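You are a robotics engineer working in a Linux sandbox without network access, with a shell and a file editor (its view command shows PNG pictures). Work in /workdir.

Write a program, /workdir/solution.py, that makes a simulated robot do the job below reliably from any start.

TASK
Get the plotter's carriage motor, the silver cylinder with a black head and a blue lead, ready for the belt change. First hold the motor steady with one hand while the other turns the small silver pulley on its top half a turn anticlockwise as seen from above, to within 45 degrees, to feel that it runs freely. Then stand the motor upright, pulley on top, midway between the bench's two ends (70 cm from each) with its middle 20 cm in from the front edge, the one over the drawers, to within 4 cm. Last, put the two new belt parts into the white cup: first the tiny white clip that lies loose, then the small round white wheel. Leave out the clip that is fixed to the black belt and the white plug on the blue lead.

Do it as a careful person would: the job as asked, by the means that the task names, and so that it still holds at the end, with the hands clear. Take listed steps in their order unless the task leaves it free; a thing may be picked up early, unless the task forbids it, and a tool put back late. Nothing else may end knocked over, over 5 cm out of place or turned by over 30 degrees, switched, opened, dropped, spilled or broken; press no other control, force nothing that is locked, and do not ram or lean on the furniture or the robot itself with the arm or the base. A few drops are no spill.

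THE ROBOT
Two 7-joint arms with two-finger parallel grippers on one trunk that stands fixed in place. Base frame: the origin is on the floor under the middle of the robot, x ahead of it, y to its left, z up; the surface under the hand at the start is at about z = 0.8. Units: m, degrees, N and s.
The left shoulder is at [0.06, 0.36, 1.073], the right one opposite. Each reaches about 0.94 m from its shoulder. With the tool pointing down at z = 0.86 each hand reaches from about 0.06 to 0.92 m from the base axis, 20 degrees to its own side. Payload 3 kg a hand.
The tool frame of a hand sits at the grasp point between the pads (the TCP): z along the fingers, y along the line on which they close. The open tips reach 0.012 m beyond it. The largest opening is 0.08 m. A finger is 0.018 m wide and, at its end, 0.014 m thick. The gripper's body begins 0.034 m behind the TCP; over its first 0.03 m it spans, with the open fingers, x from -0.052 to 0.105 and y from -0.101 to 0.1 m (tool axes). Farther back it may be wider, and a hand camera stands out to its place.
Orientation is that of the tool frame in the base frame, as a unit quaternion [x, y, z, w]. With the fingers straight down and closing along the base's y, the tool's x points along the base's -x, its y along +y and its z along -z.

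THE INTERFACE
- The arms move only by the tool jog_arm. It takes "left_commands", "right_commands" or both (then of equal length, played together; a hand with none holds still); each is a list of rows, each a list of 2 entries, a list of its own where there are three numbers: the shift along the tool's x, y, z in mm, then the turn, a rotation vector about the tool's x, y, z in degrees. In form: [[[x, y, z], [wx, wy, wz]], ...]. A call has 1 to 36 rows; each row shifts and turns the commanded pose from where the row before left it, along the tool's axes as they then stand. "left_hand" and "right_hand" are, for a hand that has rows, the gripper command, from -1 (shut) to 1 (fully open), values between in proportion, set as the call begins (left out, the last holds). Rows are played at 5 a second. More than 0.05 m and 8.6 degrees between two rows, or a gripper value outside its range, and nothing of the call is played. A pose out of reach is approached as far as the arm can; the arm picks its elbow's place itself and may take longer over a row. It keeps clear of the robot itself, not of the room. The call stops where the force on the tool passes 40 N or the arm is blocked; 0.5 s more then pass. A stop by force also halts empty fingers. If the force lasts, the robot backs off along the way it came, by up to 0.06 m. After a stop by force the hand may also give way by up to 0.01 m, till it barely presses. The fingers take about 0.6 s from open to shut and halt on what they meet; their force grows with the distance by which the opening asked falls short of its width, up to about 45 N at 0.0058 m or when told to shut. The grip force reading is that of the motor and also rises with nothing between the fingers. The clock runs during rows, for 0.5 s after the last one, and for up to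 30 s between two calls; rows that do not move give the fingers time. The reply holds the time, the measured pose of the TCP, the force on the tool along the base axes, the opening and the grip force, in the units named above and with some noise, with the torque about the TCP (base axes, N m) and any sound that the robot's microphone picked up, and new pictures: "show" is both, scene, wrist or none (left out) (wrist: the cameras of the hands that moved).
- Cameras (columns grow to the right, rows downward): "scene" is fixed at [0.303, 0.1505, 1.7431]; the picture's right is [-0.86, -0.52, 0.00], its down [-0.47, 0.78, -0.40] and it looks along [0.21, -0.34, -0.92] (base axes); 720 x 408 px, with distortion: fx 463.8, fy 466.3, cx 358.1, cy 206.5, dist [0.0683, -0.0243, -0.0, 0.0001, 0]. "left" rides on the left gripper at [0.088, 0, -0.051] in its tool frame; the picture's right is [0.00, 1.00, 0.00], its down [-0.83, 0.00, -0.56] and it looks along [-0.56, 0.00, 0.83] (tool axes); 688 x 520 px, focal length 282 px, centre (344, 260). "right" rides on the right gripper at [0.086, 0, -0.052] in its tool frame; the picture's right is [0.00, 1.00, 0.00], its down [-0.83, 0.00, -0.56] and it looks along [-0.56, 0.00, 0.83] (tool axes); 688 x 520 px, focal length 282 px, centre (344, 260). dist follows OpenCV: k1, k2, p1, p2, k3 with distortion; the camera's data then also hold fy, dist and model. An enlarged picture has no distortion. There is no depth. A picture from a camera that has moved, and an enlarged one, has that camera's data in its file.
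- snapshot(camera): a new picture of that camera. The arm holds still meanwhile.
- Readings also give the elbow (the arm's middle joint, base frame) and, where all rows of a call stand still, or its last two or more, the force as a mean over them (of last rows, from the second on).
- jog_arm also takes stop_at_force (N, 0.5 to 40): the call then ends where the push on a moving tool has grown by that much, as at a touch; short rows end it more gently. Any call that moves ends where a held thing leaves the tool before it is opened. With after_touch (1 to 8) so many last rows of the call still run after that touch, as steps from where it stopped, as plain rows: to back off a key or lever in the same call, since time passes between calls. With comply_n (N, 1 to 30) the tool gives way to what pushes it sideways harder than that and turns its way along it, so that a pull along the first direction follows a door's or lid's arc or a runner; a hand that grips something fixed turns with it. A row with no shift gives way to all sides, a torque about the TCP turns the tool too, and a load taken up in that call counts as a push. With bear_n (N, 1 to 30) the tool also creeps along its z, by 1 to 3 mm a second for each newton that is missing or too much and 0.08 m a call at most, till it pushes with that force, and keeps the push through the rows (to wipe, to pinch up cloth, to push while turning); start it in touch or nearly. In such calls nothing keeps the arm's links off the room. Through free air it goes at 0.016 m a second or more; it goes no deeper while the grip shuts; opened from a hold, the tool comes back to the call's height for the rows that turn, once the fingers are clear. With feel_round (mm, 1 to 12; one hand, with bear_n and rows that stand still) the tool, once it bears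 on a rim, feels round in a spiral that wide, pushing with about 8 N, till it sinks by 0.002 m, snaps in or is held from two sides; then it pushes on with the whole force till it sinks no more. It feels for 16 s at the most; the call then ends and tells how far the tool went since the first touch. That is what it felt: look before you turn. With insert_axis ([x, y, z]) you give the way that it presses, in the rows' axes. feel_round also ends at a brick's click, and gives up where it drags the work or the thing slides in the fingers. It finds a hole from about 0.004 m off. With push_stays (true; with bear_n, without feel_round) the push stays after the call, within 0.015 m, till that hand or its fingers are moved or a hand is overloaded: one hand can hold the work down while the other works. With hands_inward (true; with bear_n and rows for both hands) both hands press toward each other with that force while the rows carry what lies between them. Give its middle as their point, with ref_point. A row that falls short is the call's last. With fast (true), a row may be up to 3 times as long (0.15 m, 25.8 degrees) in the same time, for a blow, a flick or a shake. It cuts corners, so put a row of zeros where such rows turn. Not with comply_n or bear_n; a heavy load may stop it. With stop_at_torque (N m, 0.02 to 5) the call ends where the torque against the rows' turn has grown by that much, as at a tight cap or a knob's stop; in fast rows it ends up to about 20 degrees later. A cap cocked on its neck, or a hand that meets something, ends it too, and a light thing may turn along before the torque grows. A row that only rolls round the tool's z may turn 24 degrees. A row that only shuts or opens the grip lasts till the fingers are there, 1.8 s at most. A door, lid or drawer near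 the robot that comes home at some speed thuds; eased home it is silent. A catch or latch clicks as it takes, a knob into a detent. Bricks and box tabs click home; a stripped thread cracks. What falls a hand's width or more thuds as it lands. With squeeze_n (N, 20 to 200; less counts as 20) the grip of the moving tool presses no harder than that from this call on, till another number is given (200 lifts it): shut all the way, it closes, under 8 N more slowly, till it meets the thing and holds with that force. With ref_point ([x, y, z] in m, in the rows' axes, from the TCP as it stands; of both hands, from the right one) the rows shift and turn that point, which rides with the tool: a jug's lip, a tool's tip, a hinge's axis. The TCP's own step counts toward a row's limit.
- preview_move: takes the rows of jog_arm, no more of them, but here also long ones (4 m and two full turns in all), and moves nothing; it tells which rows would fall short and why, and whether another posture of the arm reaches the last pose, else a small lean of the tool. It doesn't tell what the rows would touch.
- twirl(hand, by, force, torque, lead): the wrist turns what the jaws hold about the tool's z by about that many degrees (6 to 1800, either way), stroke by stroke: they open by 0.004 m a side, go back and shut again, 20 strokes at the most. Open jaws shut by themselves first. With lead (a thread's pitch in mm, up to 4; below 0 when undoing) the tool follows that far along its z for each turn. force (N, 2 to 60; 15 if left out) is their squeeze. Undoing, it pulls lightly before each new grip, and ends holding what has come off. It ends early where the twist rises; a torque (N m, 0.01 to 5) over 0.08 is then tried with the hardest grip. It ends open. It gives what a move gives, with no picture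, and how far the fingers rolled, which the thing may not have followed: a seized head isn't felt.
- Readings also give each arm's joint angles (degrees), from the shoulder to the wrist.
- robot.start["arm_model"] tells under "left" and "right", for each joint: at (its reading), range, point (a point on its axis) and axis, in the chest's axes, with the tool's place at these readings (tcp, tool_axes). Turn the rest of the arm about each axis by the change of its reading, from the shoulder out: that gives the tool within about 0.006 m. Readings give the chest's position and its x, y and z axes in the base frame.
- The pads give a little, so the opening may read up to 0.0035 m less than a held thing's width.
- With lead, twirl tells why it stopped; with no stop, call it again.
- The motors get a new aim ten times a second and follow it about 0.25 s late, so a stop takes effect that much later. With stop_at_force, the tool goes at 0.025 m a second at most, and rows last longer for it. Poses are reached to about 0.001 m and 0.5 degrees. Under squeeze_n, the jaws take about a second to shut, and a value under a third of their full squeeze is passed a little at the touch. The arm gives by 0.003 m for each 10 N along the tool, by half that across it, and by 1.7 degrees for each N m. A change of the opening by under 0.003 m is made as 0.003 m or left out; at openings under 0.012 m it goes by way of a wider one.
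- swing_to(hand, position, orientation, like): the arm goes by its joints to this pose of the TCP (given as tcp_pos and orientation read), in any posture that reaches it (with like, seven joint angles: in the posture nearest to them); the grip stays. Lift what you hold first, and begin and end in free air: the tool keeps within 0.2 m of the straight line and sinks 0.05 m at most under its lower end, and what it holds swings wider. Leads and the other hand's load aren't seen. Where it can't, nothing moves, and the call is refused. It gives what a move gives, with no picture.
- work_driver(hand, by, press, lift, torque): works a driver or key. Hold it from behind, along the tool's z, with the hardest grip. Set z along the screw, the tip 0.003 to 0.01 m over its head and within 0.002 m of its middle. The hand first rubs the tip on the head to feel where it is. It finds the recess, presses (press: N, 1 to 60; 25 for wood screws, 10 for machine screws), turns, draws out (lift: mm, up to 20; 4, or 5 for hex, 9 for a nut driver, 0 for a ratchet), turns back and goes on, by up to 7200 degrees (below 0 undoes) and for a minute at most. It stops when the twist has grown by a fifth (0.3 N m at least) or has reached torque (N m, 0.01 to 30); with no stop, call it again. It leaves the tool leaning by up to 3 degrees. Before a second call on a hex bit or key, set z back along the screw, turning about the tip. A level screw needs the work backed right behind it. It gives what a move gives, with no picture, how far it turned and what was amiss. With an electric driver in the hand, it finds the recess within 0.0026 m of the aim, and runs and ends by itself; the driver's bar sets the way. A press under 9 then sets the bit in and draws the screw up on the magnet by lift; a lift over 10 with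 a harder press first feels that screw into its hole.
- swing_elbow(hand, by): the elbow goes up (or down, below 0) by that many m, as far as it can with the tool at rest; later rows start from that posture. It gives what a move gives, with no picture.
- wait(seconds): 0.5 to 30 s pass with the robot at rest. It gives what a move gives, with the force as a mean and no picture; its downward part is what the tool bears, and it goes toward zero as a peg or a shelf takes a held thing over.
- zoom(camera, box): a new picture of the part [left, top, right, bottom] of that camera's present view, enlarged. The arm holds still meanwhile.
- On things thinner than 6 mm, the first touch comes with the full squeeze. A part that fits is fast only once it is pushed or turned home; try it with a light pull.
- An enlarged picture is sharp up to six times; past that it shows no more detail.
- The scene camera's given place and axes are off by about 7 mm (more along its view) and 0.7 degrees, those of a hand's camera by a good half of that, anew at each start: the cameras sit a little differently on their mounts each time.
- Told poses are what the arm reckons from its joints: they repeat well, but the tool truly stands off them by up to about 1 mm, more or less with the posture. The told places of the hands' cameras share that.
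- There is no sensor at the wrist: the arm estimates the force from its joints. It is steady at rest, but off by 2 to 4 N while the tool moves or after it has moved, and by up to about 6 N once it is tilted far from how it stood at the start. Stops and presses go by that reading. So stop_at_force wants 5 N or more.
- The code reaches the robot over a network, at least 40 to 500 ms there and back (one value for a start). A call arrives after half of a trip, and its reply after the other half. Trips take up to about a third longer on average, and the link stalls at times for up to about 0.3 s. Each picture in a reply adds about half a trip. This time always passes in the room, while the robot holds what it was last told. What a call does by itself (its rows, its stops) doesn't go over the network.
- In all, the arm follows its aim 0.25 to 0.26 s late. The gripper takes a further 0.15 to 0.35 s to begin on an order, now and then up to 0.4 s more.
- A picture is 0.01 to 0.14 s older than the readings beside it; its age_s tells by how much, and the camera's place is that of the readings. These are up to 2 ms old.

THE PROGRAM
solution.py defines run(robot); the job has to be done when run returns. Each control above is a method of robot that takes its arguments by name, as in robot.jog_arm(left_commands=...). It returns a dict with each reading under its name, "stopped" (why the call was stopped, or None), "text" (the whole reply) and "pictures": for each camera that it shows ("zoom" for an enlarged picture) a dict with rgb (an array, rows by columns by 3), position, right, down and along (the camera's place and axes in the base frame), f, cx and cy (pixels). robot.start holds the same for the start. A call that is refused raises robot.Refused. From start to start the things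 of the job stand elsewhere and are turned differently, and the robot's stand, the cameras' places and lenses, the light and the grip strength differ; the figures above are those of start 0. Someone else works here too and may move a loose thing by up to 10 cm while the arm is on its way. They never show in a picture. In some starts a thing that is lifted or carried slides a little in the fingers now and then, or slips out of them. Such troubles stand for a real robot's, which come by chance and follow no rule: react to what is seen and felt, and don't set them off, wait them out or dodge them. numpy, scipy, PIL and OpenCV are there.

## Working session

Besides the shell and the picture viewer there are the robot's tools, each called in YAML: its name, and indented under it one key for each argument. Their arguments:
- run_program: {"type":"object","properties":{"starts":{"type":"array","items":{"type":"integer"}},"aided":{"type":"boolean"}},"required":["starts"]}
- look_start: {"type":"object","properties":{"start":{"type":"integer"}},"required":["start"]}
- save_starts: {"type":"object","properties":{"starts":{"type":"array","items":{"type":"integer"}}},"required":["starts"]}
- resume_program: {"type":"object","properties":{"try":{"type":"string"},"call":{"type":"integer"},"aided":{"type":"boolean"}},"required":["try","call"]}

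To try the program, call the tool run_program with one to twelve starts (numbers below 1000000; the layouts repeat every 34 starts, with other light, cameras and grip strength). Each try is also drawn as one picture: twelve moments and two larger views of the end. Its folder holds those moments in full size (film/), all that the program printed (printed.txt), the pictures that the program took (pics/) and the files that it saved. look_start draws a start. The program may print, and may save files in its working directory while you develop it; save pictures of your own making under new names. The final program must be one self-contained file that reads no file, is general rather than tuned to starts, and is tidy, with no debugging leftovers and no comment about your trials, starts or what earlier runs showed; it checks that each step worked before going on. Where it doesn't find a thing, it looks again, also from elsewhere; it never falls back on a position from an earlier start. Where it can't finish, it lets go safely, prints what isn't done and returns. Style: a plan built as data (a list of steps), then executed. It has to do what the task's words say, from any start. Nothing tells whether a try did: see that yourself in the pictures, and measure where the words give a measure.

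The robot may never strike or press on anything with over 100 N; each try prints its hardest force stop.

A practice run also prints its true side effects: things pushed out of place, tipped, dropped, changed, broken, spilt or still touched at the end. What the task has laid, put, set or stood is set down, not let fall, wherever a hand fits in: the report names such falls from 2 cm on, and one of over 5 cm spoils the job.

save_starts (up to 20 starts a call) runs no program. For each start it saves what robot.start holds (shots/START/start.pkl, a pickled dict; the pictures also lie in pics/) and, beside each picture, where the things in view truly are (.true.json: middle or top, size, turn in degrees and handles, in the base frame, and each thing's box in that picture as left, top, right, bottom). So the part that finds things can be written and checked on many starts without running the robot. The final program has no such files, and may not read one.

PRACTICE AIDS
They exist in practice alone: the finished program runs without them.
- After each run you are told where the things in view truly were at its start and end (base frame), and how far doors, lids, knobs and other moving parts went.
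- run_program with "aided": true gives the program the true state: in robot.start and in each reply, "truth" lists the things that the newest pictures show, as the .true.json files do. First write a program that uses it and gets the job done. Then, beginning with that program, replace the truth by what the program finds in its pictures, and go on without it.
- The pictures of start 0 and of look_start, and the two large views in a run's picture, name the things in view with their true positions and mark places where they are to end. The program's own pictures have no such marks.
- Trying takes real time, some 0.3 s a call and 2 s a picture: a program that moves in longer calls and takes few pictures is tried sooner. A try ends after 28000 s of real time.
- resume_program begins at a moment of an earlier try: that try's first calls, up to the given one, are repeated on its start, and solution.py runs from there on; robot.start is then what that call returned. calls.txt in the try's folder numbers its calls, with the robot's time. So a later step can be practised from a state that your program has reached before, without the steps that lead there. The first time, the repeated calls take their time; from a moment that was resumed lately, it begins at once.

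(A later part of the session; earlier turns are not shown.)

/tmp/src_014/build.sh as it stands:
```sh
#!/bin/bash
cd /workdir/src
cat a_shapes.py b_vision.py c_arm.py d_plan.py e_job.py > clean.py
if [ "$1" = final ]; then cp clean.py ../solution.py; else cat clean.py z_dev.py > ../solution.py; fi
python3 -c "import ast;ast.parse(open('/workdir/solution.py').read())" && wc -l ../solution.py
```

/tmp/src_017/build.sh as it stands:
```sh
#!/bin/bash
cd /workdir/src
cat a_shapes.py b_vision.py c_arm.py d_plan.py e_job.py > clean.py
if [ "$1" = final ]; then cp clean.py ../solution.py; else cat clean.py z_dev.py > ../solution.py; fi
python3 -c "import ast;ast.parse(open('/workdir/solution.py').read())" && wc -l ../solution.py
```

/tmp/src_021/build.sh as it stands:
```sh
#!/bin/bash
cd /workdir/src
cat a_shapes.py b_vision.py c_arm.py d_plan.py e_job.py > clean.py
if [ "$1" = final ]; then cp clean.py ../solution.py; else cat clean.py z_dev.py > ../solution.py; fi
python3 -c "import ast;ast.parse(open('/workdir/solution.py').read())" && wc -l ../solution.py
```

```bash
cd /workdir/src; cat e_job.py
```

```text
# --------------------------------------------------------------------- job

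# Camera places for a look over the whole bench, as x, y, height and pitch, and shifts for further looks.
SURVEY = {
    "left": [(0.30, 0.45, 0.45, -14), (0.33, 0.12, 0.35, -22), (0.60, 0.25, 0.37, -22)],
    "right": [(0.30, -0.45, 0.45, -14), (0.33, -0.18, 0.35, -22), (0.60, -0.32, 0.37, -22), (0.60, -0.03, 0.37, -22)],
}
SURVEY_SHIFTS = [(0, 0), (0.03, -0.04), (-0.03, 0.05), (0.05, -0.08)]
STROKE = 45
PULLEY_OPENING = 0.032
# The least area (mm2) that each part adds to what shows in the cup.
LEAST_AREA = {"clip": 30, "wheel": 130}


class Job:
    """What is known of the bench, and the steps of the job."""

    def __init__(self, robot):
        self.robot = robot
        self.left, self.right = self.arms = Arm(robot, "left"), Arm(robot, "right")
        self.surveys = 0
        self.views, self.seen, self.tried = [], [], []
        self.bench = self.clutter = self.motor = self.pulley = self.cup = self.contents = self.first_mark = None
        self.turned = self.slides = 0
        self.loads, self.last_seen = {}, {}
        self.area_without, self.released = {}, set()

    # ---- looking

    def alone(self, arm):
        """The arm, with the other one out of its way unless that holds something."""
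        for other in self.arms:
            if other is not arm and other not in self.loads:
                other.park()
        return arm

    def free_arms(self):
        return [arm for arm in self.arms if arm not in self.loads]

    def survey(self):
        """Look the whole bench over, each time from other places."""
        shift = SURVEY_SHIFTS[self.surveys % len(SURVEY_SHIFTS)]
        self.surveys += 1
        self.views = []
        for arm in self.free_arms():
            self.alone(arm).ready()
            if arm.opening < 0.078:
                arm.open(0.08)
            views = []
            for x, y, height, pitch in SURVEY[arm.side]:
                pose = camera_pose(np.add((x, y), shift), height, 0, pitch)
                if arm.reaches([pose]):
                    arm.move([pose])
                    views.append(arm.picture())
            if not views:
                raise Failed(f"the {arm.side} hand cannot get a view of the bench")
            if arm.offset is None:
                arm.calibrate(views)
            self.views += map(arm.interpret, views)
        self.bench = self.bench or find_bench(self.views)
        if self.bench is None:
            raise Failed("the bench's edges were not found")
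        self.clutter = clutter(self.views, self.bench)
        self.seen = sightings(self.views, self.bench)
        self.tell_from_clutter()

    def tell_from_clutter(self):
        for thing, reach in ((self.motor, 0.05), (self.cup, 0.06)):
            if thing:
                self.clutter = self.clutter[distance(self.clutter[:, :2], thing.xy) > reach]
                self.seen = [(eye, blob) for eye, blob in self.seen if not hides(thing, eye, blob.xy)]

    def look_down_on(self, xy, height):
        """A free arm and its view from straight above the place, or (None, None)."""
        for arm in sorted(self.free_arms(), key=lambda a: distance(a.shoulder[:2], xy) + 0.08 * a.sign):
            view = self.alone(arm).look_down_on(xy, height)
            if view:
                return arm, view
        return None, None

    def locate(self, name, shape, known, turns=(0,)):
        """A tall thing, the arm above it and its view: where it was, else wherever a survey suggests."""
        def guesses():
            if known:
                yield known
            for again in range(3):
                if again or known:
                    self.survey()
                yield from likely_places(self.views, self.bench, shape, turns[::3], 3)

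        for guess in guesses():
            for _ in range(3):
                arm, view = self.look_down_on(guess.xy, shape.level + 0.22)
                guess = view and view.find(guess, 0.13, turns)
                if not guess or guess.score < 0.6:
                    break
                if distance(guess.xy, view.eye[:2]) < 0.02:
                    return guess, arm, view
        raise Failed(f"the {name} was not found")

    def locate_motor(self):
        self.motor = self.locate("motor", MOTOR, self.motor, np.arange(0, 360, 5))[0]
        self.tell_from_clutter()

    def locate_cup(self):
        """Find the cup and look at what lies in it."""
        self.cup, arm, view = self.locate("cup", CUP, self.cup)
        self.contents = cup_contents(arm.magnify(view, at_height(self.cup.xy, 0), 0.06), self.cup)
        self.tell_from_clutter()

    def locate_part(self, name):
        """The part as seen from above, with whatever lies round it, or None."""
        for again in range(3):
            if again:
                self.survey()
            places = [blob.xy for blob in sorted(small_things(self.seen), key=lambda b: unlikeness(b, name))[:5]]
            if name in self.last_seen and not again:
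                places = [self.last_seen[name]]
            ruled_out = []
            for xy in places:
                find = self.search_round(xy, name, ruled_out)
                if find:
                    self.last_seen[name] = find.part.xy
                    return find
        return None

    def search_round(self, xy, name, ruled_out):
        """Look closely at the small white things near a place; those that are not the part are ruled out."""
        for _ in range(5):
            arm, view = self.look_down_on(self.view_point(xy), 0.27)
            if view is None:
                break
            tall = [self.refit(view, thing) for thing in (self.motor, self.cup)]
            blobs = [blob for blob in white_blobs(view, Grid.around(xy, 0.16, 0.0007), tall)
                     if misfit(blob, name) < 0.008 and all(distance(blob.xy, other) > 0.012 for other in ruled_out)]
            if not blobs:
                break
            xy = min(blobs, key=lambda blob: unlikeness(blob, name)).xy
            if distance(self.view_point(xy), view.eye[:2]) < 0.015:
                close, grid = arm.magnify(view, at_height(xy, 0), 0.045), Grid.around(xy, 0.03, 0.00025)
                blobs = white_blobs(close, grid, tall) + white_blobs(close, grid, tall, WHITE)
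                parts = [as_part(blob, name) for blob in blobs]
                if any(parts):
                    return with_surroundings(view, max(filter(None, parts), key=lambda part: part.score), tall)
                ruled_out.append(xy)
        return None

    def view_point(self, xy):
        """Where to look from to see a place on the bench past the cup's rim."""
        away = xy - self.cup.xy
        return xy + heading(bearing(away))[:2] * max(0, 1.5 * (0.062 - np.linalg.norm(away)))

    @staticmethod
    def refit(view, thing):
        found = view.find(thing, 0.008)
        return found if found.score > 0.55 else thing

    @staticmethod
    def confirm(view, name, thing, least):
        """The thing as a new view shows it, which must be about where it was."""
        found = view.find(thing, 0.02)
        sight = at_height(thing.xy, thing.shape.level) - view.eye
        across = np.linalg.norm(np.cross(np.r_[found.xy - thing.xy, 0], sight)) / np.linalg.norm(sight)
        if found.score < least or across > 0.011:
            raise Failed(f"the {name} is no longer where it was")
        return found

    def obstacles(self, without=None, lowest=0.02):
        """Points on all that stands on the bench, but for one thing."""
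        points = self.clutter[self.clutter[:, 2] > BENCH_Z + lowest - 0.001]
        things = [Thing(SMALL_THING, blob.xy) for blob in small_things(self.seen) if blob.sightings > 1]
        if without:
            points = points[distance(points[:, :2], without.xy) > 0.025]
            things = [thing for thing in things if distance(thing.xy, without.xy) > 0.015]
        things += [thing for thing in (self.motor, self.cup) if thing is not without]
        return np.vstack([points, *(thing.skin() for thing in things)])

    def take_stock(self):
        self.survey()
        self.locate_cup()

    # ---- holding and letting go

    def check_grip(self, arm):
        if arm.is_empty():
            raise Failed(f"the {self.loads[arm].name} slipped out")

    def carry(self, arm, way):
        try:
            arm.move(way, step=0.02)
        finally:
            self.last_seen[self.loads[arm].name] = arm.pose.p[:2]
        self.check_grip(arm)

    def set_down(self, arm, xy, way_out=()):
        """Lower the load till it stands on the bench, let it go and withdraw."""
        load = self.loads[arm]
        arm.creep(Pose(at_height(xy, load.hang - 0.001), arm.aim.R), step=0.002)
        arm.open(min(arm.gap, load.width + 0.018))
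        del self.loads[arm]
        for pose in way_out:
            arm.creep(pose)
        arm.withdraw()

    def let_go(self):
        """Put down what the hands hold and get them clear of the bench."""
        for arm in (self.right, self.left):
            arm.jog([STILL] * 6)
            if arm.is_empty():
                self.loads.pop(arm, None)
            elif arm not in self.loads:
                arm.open(arm.gap)
            elif self.loads[arm].name == "motor":
                self.set_down(arm, arm.aim.p)
            else:
                self.set_aside(arm, arm.aim.p[:2])
            arm.withdraw()

    # ---- the motor

    def motor_goal(self):
        """Where the motor's axis has to stand."""
        middle = (spin(UP, self.motor.yaw) @ MOTOR_MIDDLE)[:2]
        return self.bench.front + GOAL_INSET * self.bench.inward - middle

    def hold_motor(self):
        arm = self.left
        if arm in self.loads:
            return
        self.locate_motor()
        self.alone(arm).ready()
        arm.open(0.08)
        for hold in hold_options(self.motor, self.obstacles(without=self.motor))[:10]:
            pose, goal = hold_pose(self.motor.xy, hold), hold_pose(self.motor_goal(), hold)
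            try:
                arm.swing(raised(backed(pose, 0.07)), HOLD_JOINTS)
            except self.robot.Refused:
                continue
            if arm.reaches([backed(pose, 0.07), pose, goal, backed(goal, 0.07), raised(backed(goal, 0.07))]):
                break
        else:
            raise Failed("the motor cannot be reached from the side")
        seen = self.confirm(arm.look(), "motor", self.motor, 0.45)
        pose = hold_pose((seen.xy + self.motor.xy) / 2, hold)
        arm.move([backed(pose, 0.07)], step=0.02)
        self.confirm(arm.look(), "motor", self.motor, 0.45)
        if arm.creep(pose):
            raise Failed("the hand met something on its way to the motor")
        self.confirm(arm.look(), "motor", self.motor, 0.25)
        if abs(arm.shut(40) - BARREL_WIDTH) > 0.005:
            raise Failed("the fingers did not close on the motor's barrel")
        self.loads[arm] = Load("motor", BARREL_WIDTH, 0.025, arm.pose)

    def read_turn(self, facing):
        """Look at the held motor from above and update where its pulley is and how far it has turned."""
        view = self.right.look_down_on(self.motor.xy, MOTOR.level + 0.20, facing)
        found = view and view.find(self.motor, 0.015, np.arange(-15, 16, 3))
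        if not found or found.score < 0.35:
            raise Failed("the held motor cannot be seen from above")
        self.motor = found
        close = self.right.magnify(view, at_height(found.xy, PULLEY.level), 0.03)
        self.pulley = close.find(Thing(PULLEY, found.xy), 0.01)
        if self.pulley.score < 0.5:
            raise Failed("the pulley was not found")
        mark = pulley_mark(close, self.pulley)
        if mark is not None and self.first_mark is None:
            self.first_mark = mark - found.yaw - self.turned
        elif mark is not None:
            self.turned += wrap(mark - found.yaw - self.first_mark - self.turned)

    def stroke_pulley(self, angle, facing):
        """Turn the pulley by the angle, in strokes with a new grip for each."""
        arm, count = self.right, int(abs(angle) / (STROKE + 3)) + 1
        step = angle / count

        def route(middle):
            first, last = (turn_pose(self.pulley.xy, middle + side * step / 2) for side in (-1, 1))
            return [raised(backed(first, 0.05)), backed(first, 0.03), first, last, backed(last, 0.07)]

        middle = arm.first_in_reach([(abs(turn), facing + turn) for turn in (0, 12, -8, 24, 34)], route)
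        if middle is None:
            raise Failed("the pulley is out of reach")
        entry, near, first, last, _ = route(middle)
        arm.open(PULLEY_OPENING)
        arm.move([entry, near], step=0.02)
        if arm.creep(first):
            raise Failed("the hand met something on its way to the pulley")
        for stroke in range(count):
            if stroke:
                arm.move([first])
            if abs(arm.shut(20) - PULLEY_WIDTH) > 0.004:
                raise Failed("the fingers did not close on the pulley")
            self.check_grip(self.left)
            arm.jog(arm.rows([last], 0.02, 6))
            self.turned += wrap(attitude(arm.pose)[0] - attitude(first)[0])
            arm.open(PULLEY_OPENING)
        arm.withdraw()

    def turn_pulley(self, angle):
        self.hold_motor()
        facing = attitude(self.left.pose)[0] + 168
        self.read_turn(facing)
        for _ in range(3):
            if abs(angle - self.turned) < 18:
                return
            self.stroke_pulley(angle - self.turned, facing)
            self.read_turn(facing)
        if abs(angle - self.turned) > 30:
            raise Failed(f"the pulley has turned by {self.turned:.0f} degrees")

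    def motor_spot(self):
        """The goal, shifted a little if that leaves more room to the things beside it."""
        goal, points = self.motor_goal(), self.obstacles(without=self.motor)
        spots = [goal + reach * heading(a)[:2] for reach in (0, 0.008, 0.015) for a in range(0, 360, 45)]
        return min(spots, key=lambda xy: distance(xy, goal) + 2 * max(0, 0.07 - distance(points[:, :2], xy).min()))

    def motor_stands(self):
        """Whether the motor stands free and upright at its place."""
        if self.left in self.loads:
            return False
        self.locate_motor()
        return distance(self.motor.xy, self.motor_goal()) < 0.026

    def stand_motor(self):
        if self.motor_stands():
            return
        self.hold_motor()
        arm = self.alone(self.left)
        spot, points = self.motor_spot(), self.obstacles(without=self.motor, lowest=0.01)
        end = moved(arm.aim, np.r_[spot - self.motor.xy, 0])
        self.carry(arm, low_way(arm, [arm.aim, end], self.loads[arm], points, 0.008, 0.004))
        self.motor = replace(self.motor, xy=spot)
        self.set_down(arm, end.p)
        if not self.motor_stands():
            raise Failed("the motor does not stand at its place")

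    # ---- the parts

    def approach(self, name, part, options):
        """Bring the first hand that can reach one of its options to the part; returns it and its last view."""
        def route(grasp):
            return [raised(backed(grasp.pose, 0.12)), backed(grasp.pose, 0.12), backed(grasp.pose, 0.06), grasp.pose]

        for arm in options:
            self.alone(arm).ready()
            grasp = arm.first_in_reach(options[arm], route)
            if grasp:
                break
        else:
            raise Failed(f"the {name} is out of reach")
        self.tried.append(grasp.pose)
        arm.open(grasp.opening)
        arm.move(route(grasp)[:1])
        arm.move(route(grasp)[1:-1], step=0.02)
        view = arm.look()
        seen = self.confirm(view, name, part, 0.15)
        pose = moved(grasp.pose, np.r_[(seen.xy - part.xy) / 2, 0])
        if arm.creep(pose) and distance(arm.pose.p, pose.p) > 0.003:
            raise Failed(f"the hand met something on its way to the {name}")
        return arm, view

    def forget(self, part):
        self.seen = [(eye, blob) for eye, blob in self.seen if distance(blob.xy, part.xy) > 0.017]
        self.clutter = self.clutter[distance(self.clutter[:, :2], part.xy) > 0.025]

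    def slide_clear(self, name, find):
        """Slide the wheel out of a bend of the lead, which would lie in its groove; tells whether that was done."""
        part = find.part
        if part.shape is not FLAT_WHEEL or not is_hemmed_in(find) or self.slides == 3:
            return False
        points = nearby(np.vstack([self.obstacles(without=part, lowest=0), find.lead]), part.xy, 0.25)
        shift = way_into_open(self.bench, part, points)
        if shift is None:
            return False
        arms = sorted(self.arms, key=lambda a: distance(a.shoulder[:2], part.xy))
        options = {arm: slide_options(arm, part, shift, points) for arm in arms}
        if not any(options.values()):
            return False
        self.slides += 1
        arm = self.approach(name, part, options)[0]
        arm.drag(shift)
        arm.withdraw()
        self.forget(part)
        return True

    def pick(self, name, find):
        """Take the part, if possible with a hand that also reaches the cup, and return that arm."""
        part = find.part
        points = nearby(np.vstack([self.obstacles(without=part), find.around]), part.xy, 0.25)
        options = {arm: grasp_options(arm, find, points, self.tried) for arm in self.arms}

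        def effort(arm):
            axes = tool_axes(bearing(self.cup.xy - arm.shoulder[:2]), 0)
            strain = max(arm.strain(Pose(at_height(self.cup.xy, height), axes)) for height in (0.03, 0.1))
            return min((cost for cost, _ in options[arm]), default=np.inf) + (strain ** 2 if strain < 1 else 2.5)

        arm, view = self.approach(name, part, {arm: options[arm] for arm in sorted(self.arms, key=effort)})
        width = arm.shut(25)
        if not 0.003 < width < max(part.shape.size) + 0.004:
            raise Failed(f"the fingers did not close on the {name}")
        self.loads[arm] = Load(name, width, 0.013, arm.pose)
        self.area_without.setdefault(name, self.contents.area)
        self.forget(part)
        if is_hemmed_in(find):
            self.carry(arm, [view.tool])
            if lead_came_up(view, arm.look()):
                self.shed_lead(arm)
                raise Failed(f"the motor's lead came up with the {name}")
        return arm

    def shed_lead(self, arm):
        """Put the load back, then draw the lead that runs between the open fingers off it sideways."""
        origin, points = self.loads[arm].origin, self.obstacles()
        facing = attitude(origin)[0]
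        ways = [[moved(origin, ahead * heading(facing) + aside * heading(facing + 90)) for aside in (0, sweep)]
                for ahead, sweep in itertools.product((-0.025, 0.025), (-0.04, 0.04))]
        clear = (way for way in ways if all(approach_room(pose, arm.gap, points) > 0.005 for pose in way))
        self.set_down(arm, origin.p, next(clear, ()))

    def carry_to(self, arm, ends, points):
        """Carry the load to just short of the first of the end poses that can be reached; returns that, or None."""
        load = self.loads[arm]
        start = load.backed_clear(arm.aim, points) if load.rise_needed(arm.aim, points, 0.005) > 0 else arm.aim
        for end in ends:
            options = carry_options(arm, self.bench, start, load.backed_clear(end, points), load, points)
            way = arm.first_in_reach(options, lambda poses: [start, *poses[::4], poses[-1], end], 4)
            if way:
                self.carry(arm, [start, *way])
                return end
        return None

    def set_aside(self, arm, towards):
        """Put the load down on the free spot nearest to a place, where both hands reach it."""
        load, points = self.loads[arm], self.obstacles(lowest=0)
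        grid, top = bench_grid(self.bench, 0.03, margin=0.09)
        spots = [xy for xy in grid.xy[top]
                 if all(either.strain(Pose(at_height(xy, 0.02), TOOL_DOWN)) < 0.9 for either in self.arms)]
        spots.sort(key=lambda xy: distance(xy, towards) + 10 * max(0, 0.07 - distance(points[:, :2], xy).min()))
        ends = []
        for xy, turn in itertools.product(spots[:12], (0, -45, 45)):
            turn += bearing(xy - arm.shoulder[:2]) - bearing(load.origin.p - arm.shoulder)
            ends.append(Pose(at_height(xy, load.hang), spin(UP, turn) @ load.origin.R))
        ends = [end for end in ends if approach_room(end, arm.gap, nearby(points, end.p[:2], 0.2)) > 0.008]
        end = self.carry_to(arm, [*ends, load.origin], self.obstacles())
        if end is None:
            raise Failed(f"there is no way to put the {load.name} down")
        self.set_down(arm, end.p)

    def carry_to_cup(self, arm):
        """Bring the load above the cup; returns the pose in which to let it go, or None if that is out of reach."""
        load = self.loads[arm]
        for _ in range(4):
            options = drop_options(arm, self.cup, self.contents, load, self.obstacles(without=self.cup))
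            ends = [pose for _, pose in sorted(options, key=lambda option: option[0])[:8]]
            rim_level = Grid.around(self.cup.xy, 0.14, 0.014).points(CUP.level).reshape(-1, 3)
            end = self.carry_to(arm, ends, np.vstack([self.obstacles(), nearby(rim_level, self.cup.xy, 0.14)]))
            if end is None:
                return None
            found = arm.look().find(self.cup, 0.12)
            if found.score > 0.45 and distance(found.xy, self.cup.xy) < 0.007:
                return moved(end, np.r_[found.xy - self.cup.xy, 0])
            if found.score <= 0.45:
                view = arm.look_down_on(self.cup.xy, CUP.level + 0.22)
                found = view and view.find(self.cup, 0.13)
                if not found or found.score < 0.55:
                    break
            self.cup = found
        raise Failed("the cup is no longer where it was")

    def release_in_cup(self, arm, pose):
        """Go down into the cup, ease the grip there, and open wider where the cup leaves room for that."""
        load = self.loads[arm]
        arm.creep(pose)
        self.check_grip(arm)
        if arm.pose.p[2] - load.hang > BENCH_Z + CUP.level - 0.015:
            raise Failed(f"the {load.name} did not go down into the cup")
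        arm.open(max(0.012, load.width + RELEASE))
        del self.loads[arm]
        self.released.add(load.name)
        way_out = [backed(arm.aim, length) for length in np.arange(0, 0.05, 0.002)]
        arm.move([first_fit_in_cup(self.cup, way_out, WIDE_RELEASE + 0.002)], step=0.005)
        arm.open(WIDE_RELEASE)
        arm.withdraw()

    def shows_in_cup(self, name):
        self.locate_cup()
        return self.contents.area > self.area_without.get(name, np.inf) + LEAST_AREA[name]

    def put_in_cup(self, name):
        for _ in range(6):
            shows, released = self.shows_in_cup(name), name in self.released
            if shows and released:
                return
            find = self.locate_part(name)
            if not find and (shows or released):
                print(f"The {name} is nowhere on the bench and is taken to lie in the cup.")
                return
            if not find:
                raise Failed(f"the {name} was not found")
            if self.slide_clear(name, find):
                continue
            arm = self.pick(name, find)
            pose = self.carry_to_cup(arm)
            if pose:
                self.release_in_cup(arm, pose)
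            else:
                self.set_aside(arm, (self.last_seen[name] + self.cup.xy) / 2)
        raise Failed(f"the {name} is not in the cup")

    def clear_hands(self):
        for arm in self.arms:
            arm.park()


Step = namedtuple("Step", "text action arguments", defaults=((),))

PLAN = [
    Step("look the bench over", Job.take_stock),
    Step("hold the motor steady", Job.hold_motor),
    Step("turn the pulley half a turn anticlockwise", Job.turn_pulley, (180,)),
    Step("stand the motor at its place", Job.stand_motor),
    Step("look the bench over again", Job.survey),
    Step("put the clip into the cup", Job.put_in_cup, ("clip",)),
    Step("put the wheel into the cup", Job.put_in_cup, ("wheel",)),
    Step("see that the motor still stands at its place", Job.stand_motor),
    Step("get the hands clear", Job.clear_hands),
]
ATTEMPTS = 8


def attempt(job, action, *arguments):
    """Do something; returns what went wrong, or None."""
    try:
        action(job, *arguments)
    except (Failed, job.robot.Refused, ValueError, cv2.error) as trouble:
        return str(trouble)
    return None


def run(robot):
    job = Job(robot)
    for number, step in enumerate(PLAN):
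        for _ in range(ATTEMPTS):
            trouble = attempt(job, step.action, *step.arguments)
            if trouble is None:
                break
            print(f"{step.text}: {trouble}")
            for _ in range(3):
                if attempt(job, Job.let_go) is None:
                    break
        else:
            print("Not done: " + "; ".join(later.text for later in PLAN[number:]))
            return
    print("The job is done.")
```

```bash
cd /workdir/src; ./build.sh final; awk 'length>120' clean.py | head; grep -n -i -E "truth|log\.|pickle|open\(" ../solution.py | grep -v "arm.open\|def open\|self.open" | head; python3 -m pyflakes ../solution.py 2>/dev/null | head; cp ../solution.py /tmp/final_025.py; mkdir -p /tmp/src_025; cp *.py /tmp/src_025/
```

```text
1525 ../solution.py
863:def way_into_open(bench, part, points):
1343:        shift = way_into_open(self.bench, part, points)
```

```bash
cd /workdir/src; cat a_shapes.py c_arm.py d_plan.py
```

```text
"""Get the plotter's carriage motor ready for the belt change.

The left hand holds the motor while the right one turns its pulley, the motor
is stood at its place, and the clip and the wheel go into the cup. Everything
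is found with the hand cameras. Lengths are in m and angles in degrees, except
in the shape tables, which are in mm.
"""
import itertools
from collections import namedtuple
from dataclasses import dataclass, replace

import cv2
import numpy as np
from scipy.ndimage import gaussian_filter1d, map_coordinates, maximum_filter1d, median_filter
from scipy.spatial.transform import Rotation

BENCH_Z = 0.80
BENCH_LENGTH = 1.40
GOAL_INSET = 0.20
UP = np.array([0.0, 0.0, 1.0])
TOOL_DOWN = np.diag([-1.0, 1.0, -1.0])


class Failed(Exception):
    """A step did not work out."""


# ---------------------------------------------------------------- geometry

Pose = namedtuple("Pose", "p R")


def spin(axis, angle):
    return Rotation.from_rotvec(np.multiply(axis, angle), degrees=True).as_matrix()


def heading(angle):
    return np.array([np.cos(np.radians(angle)), np.sin(np.radians(angle)), 0.0])


def bearing(vector):
    return np.degrees(np.arctan2(vector[1], vector[0]))


def wrap(angle, period=360):
    return (angle + period / 2) % period - period / 2


def distance(a, b):
    return np.linalg.norm(np.subtract(a, b), axis=-1)


def at_height(xy, height):
    return np.array([xy[0], xy[1], BENCH_Z + height])


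def ramp(value, zero, one):
    return np.clip((value - zero) / (one - zero), 0, 1)


class Grid:
    """Square cells on a level plane; columns run along x and rows along y."""

    def __init__(self, low, high, cell):
        self.low, self.cell = np.asarray(low, float), cell
        columns, rows = np.ceil((high - self.low) / cell).astype(int) + 1
        self.xy = self.low + cell * np.dstack(np.meshgrid(np.arange(columns), np.arange(rows)))

    @classmethod
    def around(cls, xy, reach, cell):
        return cls(np.subtract(xy, reach), np.add(xy, reach), cell)

    def points(self, height):
        return np.dstack([self.xy, np.full(self.xy.shape[:2], BENCH_Z + height)])

    def place(self, index):
        return self.low + self.cell * np.asarray(index)


# ------------------------------------------------------------------ shapes

def circle(radius, x=0, y=0):
    return [(x + radius * heading(a)[0], y + radius * heading(a)[1]) for a in range(0, 360, 15)]


def oblong(length, breadth):
    return [(x * length / 2, y * breadth / 2) for x, y in ((-1, -1), (1, -1), (1, 1), (-1, 1))]


def solid(outline, bottom, top, top_outline=None):
    """A convex upright solid, as its lower and its upper ring of corners."""
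    rings = ((outline, bottom), (top_outline or outline, top))
    return np.array([[(x, y, z) for x, y in ring] for ring, z in rings]) / 1000


# solids show in the picture as `look`; `extra` ones only take up room. `level` is the height of the main
# outline, `size` that outline's length and breadth, and `fill` the part of the oblong round it that it fills.
Shape = namedtuple("Shape", "look level solids extra size fill", defaults=((), None, None))

MOTOR = Shape("dark", 0.104, solids=[
    solid(circle(27.3), 79, 106),
    solid([(-15, 22), (-14, 30), (-3, 33), (9, 30), (11, 24), (0, 0)], 91, 106),
    solid([(18, 20), (48, 17), (55, 11), (54, -9), (46, -16), (26, -23), (16, -21)], 94, 106),
    solid([(0, -25), (2, -40), (10, -48), (12, -48), (12, -24)], 94, 106),
    solid([(23, -26), (45, -24), (57, -56), (37, -56)], 100, 108),
], extra=[
    solid(circle(24.5), 0, 79),
    solid(circle(9), 106, 132),
    solid([(10, -24), (10, -48), (38, -56), (58, -56), (58, 9), (50, 9)], 94, 117),
    solid(circle(5, 46, 0), 68, 94),
])
BARREL_WIDTH = 0.048
MOTOR_MIDDLE = np.array([0.0075, -0.005, 0.0])
PULLEY = Shape("light", 0.132, [solid(circle(9), 131, 132)])
PULLEY_WIDTH = 0.018

WHITE = "shaded white"
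CUP = Shape(WHITE, 0.055, [solid(circle(33), 0, 55, circle(41.5))])
CUP_INSIDE = Shape(WHITE, 0.055, [solid(circle(31), 3, 55, circle(39.5))])
CUP_FLOOR = 0.003

# The ways in which each part can rest on the bench, the usual one first.
PARTS = {
    "clip": [
        Shape(WHITE, 0.009, [solid(oblong(16, 9), 0, 9), solid(oblong(14, 4), 9, 21)], (), (0.016, 0.0092), 0.96),
        Shape(WHITE, 0.007, [solid(oblong(21, 16), 0, 8)], (), (0.021, 0.0162), 0.94),
        Shape(WHITE, 0.015, [solid(oblong(21, 8), 0, 16)], (), (0.0215, 0.0095), 0.79),
    ],
    "wheel": [
        Shape(WHITE, 0.014, [solid(circle(12), 0, 14)], (), (0.0235, 0.0235), 0.79),
        Shape(WHITE, 0.012, [solid(oblong(23, 21), 0, 23)], (), (0.0238, 0.0218), 0.89),
    ],
}
FLAT_WHEEL = PARTS["wheel"][0]
PART_HEIGHT = 0.021
PLUG_SIZE = (0.0185, 0.0123)
SMALL_THING = Shape(WHITE, 0.02, [solid(circle(13), 0, 21), solid(circle(6), 0, 21)])


@dataclass
class Thing:
    """A shape that stands somewhere on the bench."""
    shape: Shape
    xy: np.ndarray
    yaw: float = 0.0
    score: float = 0.0

    def placed(self, solids):
        return [s @ spin(UP, self.yaw).T + at_height(self.xy, 0) for s in solids]

    def skin(self, spacing=0.006):
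        """Points all over the thing's sides."""
        points = []
        for low, high in self.placed([*self.shape.solids, *self.shape.extra]):
            levels = np.linspace(low, high, int((high[0, 2] - low[0, 2]) / spacing) + 2)
            for ring in levels:
                for a, b in zip(ring, np.roll(ring, 1, 0)):
                    points.append(np.linspace(a, b, int(distance(a, b) / (2 * spacing)) + 1, endpoint=False))
        return np.vstack(points)


def hand_boxes(opening):
    """The hand as boxes in the tool frame: rows of (low corner, high corner), fingers first."""
    finger = [((-9, 0, -3), (9, 14.5, 12)), ((-9.5, 0, -9), (9.5, 18, -3)),
              ((-10, 0, -15), (10, 21.5, -9)), ((-10.5, 0, -34), (10.5, 26, -15))]
    body = [((-22, -102, -66), (22, 102, -32)), ((-33, -102, -110), (33, 102, -66)),
            ((-52, -18, -83), (-22, 18, -45)), ((22, -16, -110), (112, 16, -48)), ((-50, -90, -220), (50, 90, -110))]
    one = np.array(finger) / 1000 + [0, opening / 2, 0]
    other = np.sort(one * [1, -1, 1], axis=1)
    return np.concatenate([one, other, np.array(body) / 1000])


def clearance(pose, boxes, points, enough=0.03):
    """The least distance from boxes that ride on the tool to the points, below zero inside."""
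    local = (points - pose.p) @ pose.R
    local = local[((local > boxes[:, 0].min(0) - enough) & (local < boxes[:, 1].max(0) + enough)).all(1)]
    gaps = np.maximum(boxes[:, None, 0] - local, local - boxes[:, None, 1])
    return (np.linalg.norm(np.maximum(gaps, 0), axis=2) + np.minimum(gaps.max(2), 0)).min(initial=enough)


def rise_needed(pose, boxes, points, margin):
    """How far boxes that ride on the tool must rise to be above all the points; below zero if they are."""
    local, up = (points - pose.p) @ pose.R, UP @ pose.R + 1e-9
    faces = np.array([local - boxes[:, None, 0] + margin, local - boxes[:, None, 1] - margin]) / up
    enter, leave = faces.min(0).max(2), faces.max(0).min(2)
    return leave[enter < leave].max(initial=-1)


def corners(box):
    return np.array(list(itertools.product(*box.T)))


# ------------------------------------------------------------------ motion

SAFE_HEIGHT = 0.20
CAMERA = np.array([0.087, 0.0, -0.051])
STILL = [[0, 0, 0], [0, 0, 0]]


def tool_axes(facing, pitch):
    """Fingers down and level, seen from the camera along `facing`; a positive pitch lowers the camera."""
    return spin(UP, facing) @ spin((0, 1, 0), -pitch) @ TOOL_DOWN


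def attitude(pose):
    facing = bearing(pose.R[:, 1]) - 90
    return facing, np.degrees(np.arctan2(pose.R[:, 2] @ heading(facing), -pose.R[2, 2]))


def moved(pose, shift):
    return Pose(pose.p + shift, pose.R)


def backed(pose, length):
    return moved(pose, -length * pose.R[:, 2])


def raised(pose, height=SAFE_HEIGHT):
    return moved(pose, UP * max(0.0, BENCH_Z + height - pose.p[2]))


def camera_pose(xy, height, facing, pitch):
    axes = tool_axes(facing, pitch)
    return Pose(at_height(xy, height) - axes @ CAMERA, axes)


def turn_between(a, b):
    return Rotation.from_matrix(a.R.T @ b.R).as_rotvec(degrees=True)


class Arm:
    """One arm with its gripper and its camera. `aim` and `gap` are the pose and the opening last asked for."""

    def __init__(self, robot, side):
        self.robot, self.side, self.reading = robot, side, robot.start
        self.sign = 1 if side == "left" else -1
        self.shoulder = np.array(robot.start["chest position"]) + [0.06, 0.36 * self.sign, 0]
        self.rest = Pose(np.array([0.35, 0.55 * self.sign, 1.15]), TOOL_DOWN)
        self.rest_joints = list(robot.start[side + "_joint angles"])
        self.offset = self.wood = None
        self.swung = False
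        self.gap = 0.08
        self.aim = self.pose

    @property
    def pose(self):
        return Pose(np.array(self.reading[self.side + "_tcp_pos"]),
                    Rotation.from_quat(self.reading[self.side + "_orientation"]).as_matrix())

    @property
    def opening(self):
        return self.reading[self.side + "_width"]

    def is_high(self):
        return self.pose.p[2] > BENCH_Z + SAFE_HEIGHT - 0.015

    def is_empty(self):
        """Whether the fingers have closed on nothing."""
        return self.opening < 0.002

    def twist(self, pose):
        """How far the wrist is turned from the middle of its range."""
        return wrap(attitude(pose)[0] - bearing(pose.p - self.shoulder))

    def strain(self, pose):
        """Zero for an easy pose, one at the limit of the arm's reach or of the wrist's turn."""
        wrist = pose.p - 0.21 * pose.R[:, 2] - self.shoulder
        along = wrist @ pose.R[:, 2]
        stretch = np.hypot(along, distance(wrist, along * pose.R[:, 2]) - 0.088)
        return max(0, (stretch - 0.55) / 0.155, (0.30 - stretch) / 0.08, (abs(self.twist(pose)) - 100) / 55)

    def between(self, a, b, parts):
        """The poses at those parts of the way from a to b; the wrist never turns through its stop."""
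        (facing_a, pitch_a), (facing_b, pitch_b) = attitude(a), attitude(b)
        turn = wrap(facing_b - facing_a)
        if abs(turn) > 50:
            turn += 360 * round((self.twist(b) - self.twist(a) - turn) / 360)
        return [Pose(a.p + part * (b.p - a.p), tool_axes(facing_a + part * turn, pitch_a + part * (pitch_b - pitch_a)))
                for part in parts]

    def rows(self, poses, step, turn):
        rows, last = [], self.aim
        for goal in poses:
            sweep = 8 * np.linalg.norm(turn_between(*self.between(last, goal, (0, 1 / 8))))
            count = int(max(distance(goal.p, last.p) / step, sweep / turn)) + 1
            for pose in self.between(last, goal, np.arange(1, count + 1) / count):
                rows.append([(1000 * (pose.p - last.p) @ last.R).tolist(), turn_between(last, pose).tolist()])
                last = pose
        return rows

    def reaches(self, poses):
        try:
            reply = self.robot.preview_move(**{self.side + "_commands": self.rows(poses, 0.2, 45)})
        except self.robot.Refused:
            return False
        return "every row is in reach" in reply["text"]

    def jog(self, rows, **options):
        """Play the rows; tells why they were stopped, or None."""
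        for first in range(0, len(rows), 36):
            batch = rows[first:first + 36]
            self.reading = self.robot.jog_arm(**{self.side + "_commands": batch}, **options)
            for shift, turn in batch:
                self.aim = Pose(self.aim.p + self.aim.R @ shift / 1000, self.aim.R @ spin(turn, 1))
            if self.reading["stopped"] or self.is_high():
                self.aim = self.pose
            if self.reading["stopped"]:
                break
        return self.reading["stopped"]

    def move(self, poses, step=0.04):
        """Go through the poses, `step` at most to a row."""
        stopped = self.jog(self.rows(poses, step, 7))
        if stopped:
            raise Failed(stopped)
        miss = max(distance(self.pose.p, poses[-1].p) / 0.008, np.linalg.norm(turn_between(self.pose, poses[-1])) / 3)
        if miss > (3 if self.is_high() else 1):
            self.aim = self.pose
            raise Failed(f"the {self.side} hand fell short of its aim")

    def creep(self, pose, step=0.005):
        """Go slowly, ready to stop at a touch; tells whether there was one."""
        return bool(self.jog(self.rows([pose], step, 3), stop_at_force=7))

    def drag(self, shift):
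        """Press lightly on what is just under the fingertips and take it along."""
        pressed = moved(self.aim, -0.004 * UP)
        self.move([pressed], step=0.001)
        self.move([moved(pressed, shift)], step=0.003)

    def swing(self, pose, like):
        self.reading = self.robot.swing_to(hand=self.side, position=pose.p.tolist(), like=like,
                                           orientation=Rotation.from_matrix(pose.R).as_quat().tolist())
        self.swung, self.aim = True, self.pose
        if self.reading["stopped"]:
            raise Failed(self.reading["stopped"])

    def open(self, opening):
        self.gap = opening
        for _ in range(2):
            self.jog([STILL] * 4, **{self.side + "_hand": float(np.clip(opening / 0.04 - 1, -1, 1))})
            if self.opening > opening - 0.003:
                return
        raise Failed(f"the {self.side} hand did not open")

    def shut(self, squeeze):
        self.jog([STILL] * 8, squeeze_n=squeeze, **{self.side + "_hand": -1})
        return self.opening

    def withdraw(self):
        """Back out the way the fingers point, and rise to the safe height."""
        if not self.is_high():
            back = backed(self.aim, 0.07)
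            self.move([back, raised(back)], step=0.02)

    def park(self):
        self.withdraw()
        if self.swung or (distance(self.pose.p, self.rest.p) > 0.02 and not self.reaches([self.rest])):
            self.swing(self.rest, self.rest_joints)
            self.swung = False
        elif distance(self.pose.p, self.rest.p) > 0.02:
            self.move([self.rest])

    def ready(self):
        """Get to a safe height in the usual posture."""
        if self.swung:
            self.park()
        self.withdraw()

    def picture(self, box=None):
        if box is None:
            picture = self.robot.snapshot(camera=self.side)["pictures"][self.side]
        else:
            picture = self.robot.zoom(camera=self.side, box=box)["pictures"]["zoom"]
        return View(picture, self.pose, self.opening)

    def calibrate(self, views):
        """Learn the camera's true place and the bench's colour from pictures with open fingers."""
        self.offset, contrast = camera_offset(views)
        if contrast < 0.4:
            self.offset = np.zeros(3)
        for view in views:
            view.mount(self.offset)
        self.wood = np.median(np.vstack([view.wood_samples() for view in views]), axis=0)

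    def interpret(self, view):
        view.mount(self.offset)
        view.classify(self.wood)
        return view

    def look(self):
        return self.interpret(self.picture())

    def magnify(self, view, point, reach):
        """An enlarged view of what lies within reach of the point."""
        half = view.f * reach / distance(point, view.eye) * np.array([4 / 3, 1])
        size = np.array(view.free.shape[::-1])
        middle = np.clip(view.pixel(point), half, size - half)
        return self.interpret(self.picture(np.r_[middle - half, middle + half].astype(int).tolist()))

    def first_in_reach(self, options, route, tries=12):
        """Of (cost, choice) pairs, the cheapest choice whose route the arm can follow, or None."""
        for _, choice in sorted(options, key=lambda option: option[0])[:tries]:
            if self.reaches(route(choice)):
                return choice
        return None

    def look_down_on(self, xy, height, facing=None):
        """A view from straight above the place, or None where the arm cannot get there."""
        self.ready()
        facing = attitude(self.pose)[0] if facing is None else facing
        options = []
        for turn, pitch in itertools.product(range(-180, 180, 20), (-20, -10)):
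            pose = camera_pose(xy, height, facing + turn, pitch)
            if self.strain(pose) < 1:
                options.append((self.strain(pose) ** 2 + abs(turn) / 300 + (pitch + 20) / 100, pose))
        pose = self.first_in_reach(options, lambda choice: [choice])
        if pose is None:
            return None
        self.move([pose])
        return self.look()


# ---------------------------------------------------------------- planning

Grasp = namedtuple("Grasp", "pose opening")
Hold = namedtuple("Hold", "facing pitch height")

HOLD_JOINTS = [5, 20, 30, 125, 130, 42, 20]
HOLD_FACING = 116
RELEASE = 0.004
WIDE_RELEASE = 0.03
# Ways to stand in the cup, as the hand's pitch and how far ahead of the cup's middle it is.
LEANS = [(0, 0), (-15, -0.008), (15, 0.008), (-8, -0.012), (8, 0.012)]


@dataclass
class Load:
    """A thing in a hand, with the pose in which it was taken off the bench."""
    name: str
    width: float
    radius: float
    origin: Pose

    @property
    def hang(self):
        return self.origin.p[2] - BENCH_Z

    def rise_needed(self, pose, points, margin):
        """How far the hand must rise for itself and the load to be above the points."""
        near = nearby(points, pose.p[:2], 0.25)
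        body = np.array([[(-self.radius, -self.radius, -self.hang), (self.radius, self.radius, 0)]])
        axes = pose.R @ self.origin.R.T @ spin(UP, attitude(self.origin)[0])
        return max(rise_needed(pose, hand_boxes(self.width), near, margin),
                   rise_needed(Pose(pose.p, axes), body, near, margin))

    def backed_clear(self, pose, points):
        """The pose, backed out along the fingers until the load can go sideways."""
        for length in np.arange(0.025, 0.2, 0.005):
            if self.rise_needed(backed(pose, length), points, 0.01) <= 0:
                break
        return backed(pose, length)


def nearby(points, xy, reach):
    return points[distance(points[:, :2], xy) < reach]


def approach_room(pose, opening, points, backs=(0, 0.015, 0.03, 0.05, 0.08, 0.12)):
    """The hand's least clearance on its way in to the pose."""
    boxes = hand_boxes(opening)
    return min(clearance(backed(pose, back), boxes, points) for back in backs)


def hold_pose(xy, hold):
    """The pose that takes the motor's barrel from the side, with the camera on top."""
    return Pose(at_height(xy, hold.height) + 0.003 * heading(hold.facing), tool_axes(hold.facing, hold.pitch))


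def hold_options(motor, points):
    """The ways to hold the motor that keep clear of its head and of the points, the best first."""
    head = motor.skin(0.003)
    head = head[head[:, 2] > BENCH_Z + 0.066]
    head = head[(distance(head[:, :2], motor.xy) > 0.026) | (head[:, 2] > BENCH_Z + 0.08)]
    options = []
    for hold in itertools.starmap(Hold, itertools.product(range(60, 230, 7), (-75, -70), (0.060, 0.055, 0.050))):
        pose = hold_pose(motor.xy, hold)
        from_head = approach_room(pose, 0.08, head, (0, 0.02, 0.05))
        from_rest = approach_room(pose, 0.08, points, (0, 0.03, 0.07))
        cost = abs(hold.facing - HOLD_FACING) / 40 + (hold.pitch + 75) / 25 + (0.060 - hold.height) * 20
        options.append((cost + 400 * max(0, 0.005 - from_head) + 150 * max(0, 0.006 - from_rest), hold))
    return [hold for _, hold in sorted(options)]


def turn_pose(xy, facing):
    """The pose that takes the pulley, leaning away from the hand that holds the motor."""
    axes = tool_axes(facing, -40)
    return Pose(at_height(xy, PULLEY.level - 0.003) - 0.003 * axes[:, 2], axes)


def is_hemmed_in(find):
    """Whether the motor's lead lies so close to the part that the closing fingers could trap it."""
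    return len(nearby(find.lead, find.part.xy, find.part.shape.size[0] / 2 + 0.011)) > 0


def way_into_open(bench, part, points):
    """The best shift that takes a part away from the points round it without running into any, or None."""
    def room(shift):
        return distance(points[:, :2], part.xy + shift[:2]).min()

    now = room(np.zeros(3))
    shifts = [length * heading(angle) for length in (0.012, 0.024, 0.036) for angle in range(0, 360, 15)]
    shifts = [shift for shift in shifts if on_bench(bench, part.xy + shift[:2], 0.05) and room(shift) > now + 0.005
              and min(room(share * shift) for share in (0.25, 0.5, 0.75)) > now - 0.002]
    return max(shifts, key=lambda shift: min(room(shift), 0.04) - 0.1 * np.linalg.norm(shift), default=None)


def slide_options(arm, part, shift, points):
    """(cost, grasp) pairs for setting the shut fingertips on a part's top, with room to slide it by the shift."""
    options = []
    for facing in range(0, 360, 15):
        pose = Pose(at_height(part.xy, part.shape.level + 0.013), tool_axes(facing, 0))
        way = [moved(pose, share * shift) for share in (0, 0.5, 1)]
        strain = max(arm.strain(stop) for stop in (*way, *map(raised, way)))
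        room = min(approach_room(stop, 0, points) for stop in way)
        if strain < 1 and room > 0.006:
            options.append((strain ** 2 + 80 * max(0, 0.015 - room), Grasp(pose, 0)))
    return options


def grasp_options(arm, find, points, tried):
    """(cost, grasp) pairs for taking a part from above; poses like those tried before cost more."""
    part = find.part
    length, breadth = part.shape.size
    if is_hemmed_in(find):
        tip_height, pitch_cost = min(0.0065, 0.6 * part.shape.level), 1 / 15
    else:
        tip_height, pitch_cost = min(0.003, part.shape.level / 4), 1 / 40
    turns = range(0, 360, 15) if length == breadth else [a + b for a in range(0, 360, 90) for b in (0, -15, 15)]
    options = []
    for turn, pitch in itertools.product(turns, (0, -12, -24, -35, 12)):
        width = breadth if abs(wrap(turn, 180)) < 45 else length
        askew = 0 if length == breadth else abs(wrap(turn, 90))
        axes = tool_axes(part.yaw + turn, pitch)
        tip = at_height(part.xy, tip_height + 0.009 * abs(axes[2, 0]))
        pose = Pose(tip - 0.012 * axes[:, 2] + 0.003 * np.r_[axes[:2, 2], 0], axes)
        strain = max(arm.strain(pose), arm.strain(raised(backed(pose, 0.07))))
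        if strain > 1:
            continue
        repeats = sum(distance(pose.p, old.p) < 0.01 and np.linalg.norm(turn_between(pose, old)) < 25 for old in tried)
        for spare in (0.018, 0.011):
            opening = width + spare + askew / 5000
            room = approach_room(pose, opening, points)
            cost = strain ** 2 + abs(pitch) * pitch_cost + askew / 30 + (0.018 - spare) * 50 + (width - breadth) * 80
            cost += 80 * max(0, 0.015 - room) + 500 * max(0, 0.004 - room) + 0.6 * repeats
            options.append((cost, Grasp(pose, opening)))
    return options


def first_fit_in_cup(cup, poses, opening):
    """The first of the poses at which the fingers, opened that wide, keep off the cup's wall; else the last."""
    wall, boxes = Thing(CUP_INSIDE, cup.xy).skin(0.002), hand_boxes(opening)
    return next((pose for pose in poses if clearance(pose, boxes, wall) > 0.001), poses[-1])


def drop_options(arm, cup, contents, load, points):
    """(cost, pose) pairs for letting go low in the cup, beside what lies there or leaving room for more."""
    inside = np.array([at_height(cup.xy + xy, CUP_FLOOR + PART_HEIGHT) for xy in contents.places]).reshape(-1, 3)
    points = nearby(points, cup.xy, 0.2)
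    heights = np.arange(load.hang + CUP_FLOOR + 0.002, CUP.level, 0.001)
    options = []
    for pitch, ahead in LEANS:
        poses = [Pose(at_height(cup.xy + (ahead, 0), height), tool_axes(0, pitch)) for height in heights]
        height = first_fit_in_cup(cup, poses, load.width + RELEASE).p[2] - BENCH_Z
        for facing in range(-180, 180, 20):
            pose = Pose(at_height(cup.xy, height) + ahead * heading(facing), tool_axes(facing, pitch))
            pose = moved(pose, UP * max(0, load.rise_needed(pose, inside, 0.002)))
            strain = max(arm.strain(pose), arm.strain(backed(pose, 0.07)))
            if strain < 1:
                room = approach_room(pose, WIDE_RELEASE, points, (0, 0.03, 0.06))
                cost = strain ** 2 + abs(arm.twist(pose) - arm.twist(load.origin)) / 300 + 150 * max(0, 0.02 - room)
                cost += 50 * (pose.p[2] - BENCH_Z) + abs(pitch - attitude(load.origin)[1]) / 200
                options.append((cost - (0 if len(inside) else 60 * abs(ahead)), pose))
    return options


def low_way(arm, stops, load, points, lowest, margin):
    """Poses through the stops, as low as the hand and its load clear the points."""
    way = []
    for a, b in zip(stops, stops[1:]):
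        count = int(max(distance(a.p[:2], b.p[:2]) / 0.02, abs(arm.twist(b) - arm.twist(a)) / 7)) + 1
        way += arm.between(a, b, np.arange(count) / count)
    way = [Pose(at_height(pose.p, load.hang + lowest), pose.R) for pose in (*way, stops[-1])]
    rises = np.array([max(0, load.rise_needed(pose, points, margin)) for pose in way])
    rises = maximum_filter1d(rises, 3)
    rises = np.max(rises - 0.02 * np.abs(np.subtract.outer(range(len(way)), range(len(way)))), axis=1)
    return [moved(pose, rise * UP) for pose, rise in zip(way, rises)]


def carry_options(arm, bench, start, end, load, points):
    """(cost, way) pairs for carrying a part low and away from the bench's edges."""
    across = heading(bearing(end.p - start.p) + 90)
    middle = arm.between(start, end, (0.25, 0.75))
    options = []
    for detour in (0, -0.06, 0.06, -0.11, 0.11, -0.16, 0.16):
        way = low_way(arm, [start, *(moved(pose, detour * across) for pose in middle), end], load, points, 0.025, 0.01)
        places = np.array([pose.p for pose in way])
        if max(map(arm.strain, way)) < 1.05 and (detour == 0 or on_bench(bench, places[:, :2], 0.06).all()):
            near_edge = ~on_bench(bench, places[:, :2], 0.09)
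            cost = np.sum(places[:, 2] - BENCH_Z + 0.02 * near_edge) + 5 * places[:, 2].max() + abs(detour)
            options.append((cost, way + [end]))
    return options
```

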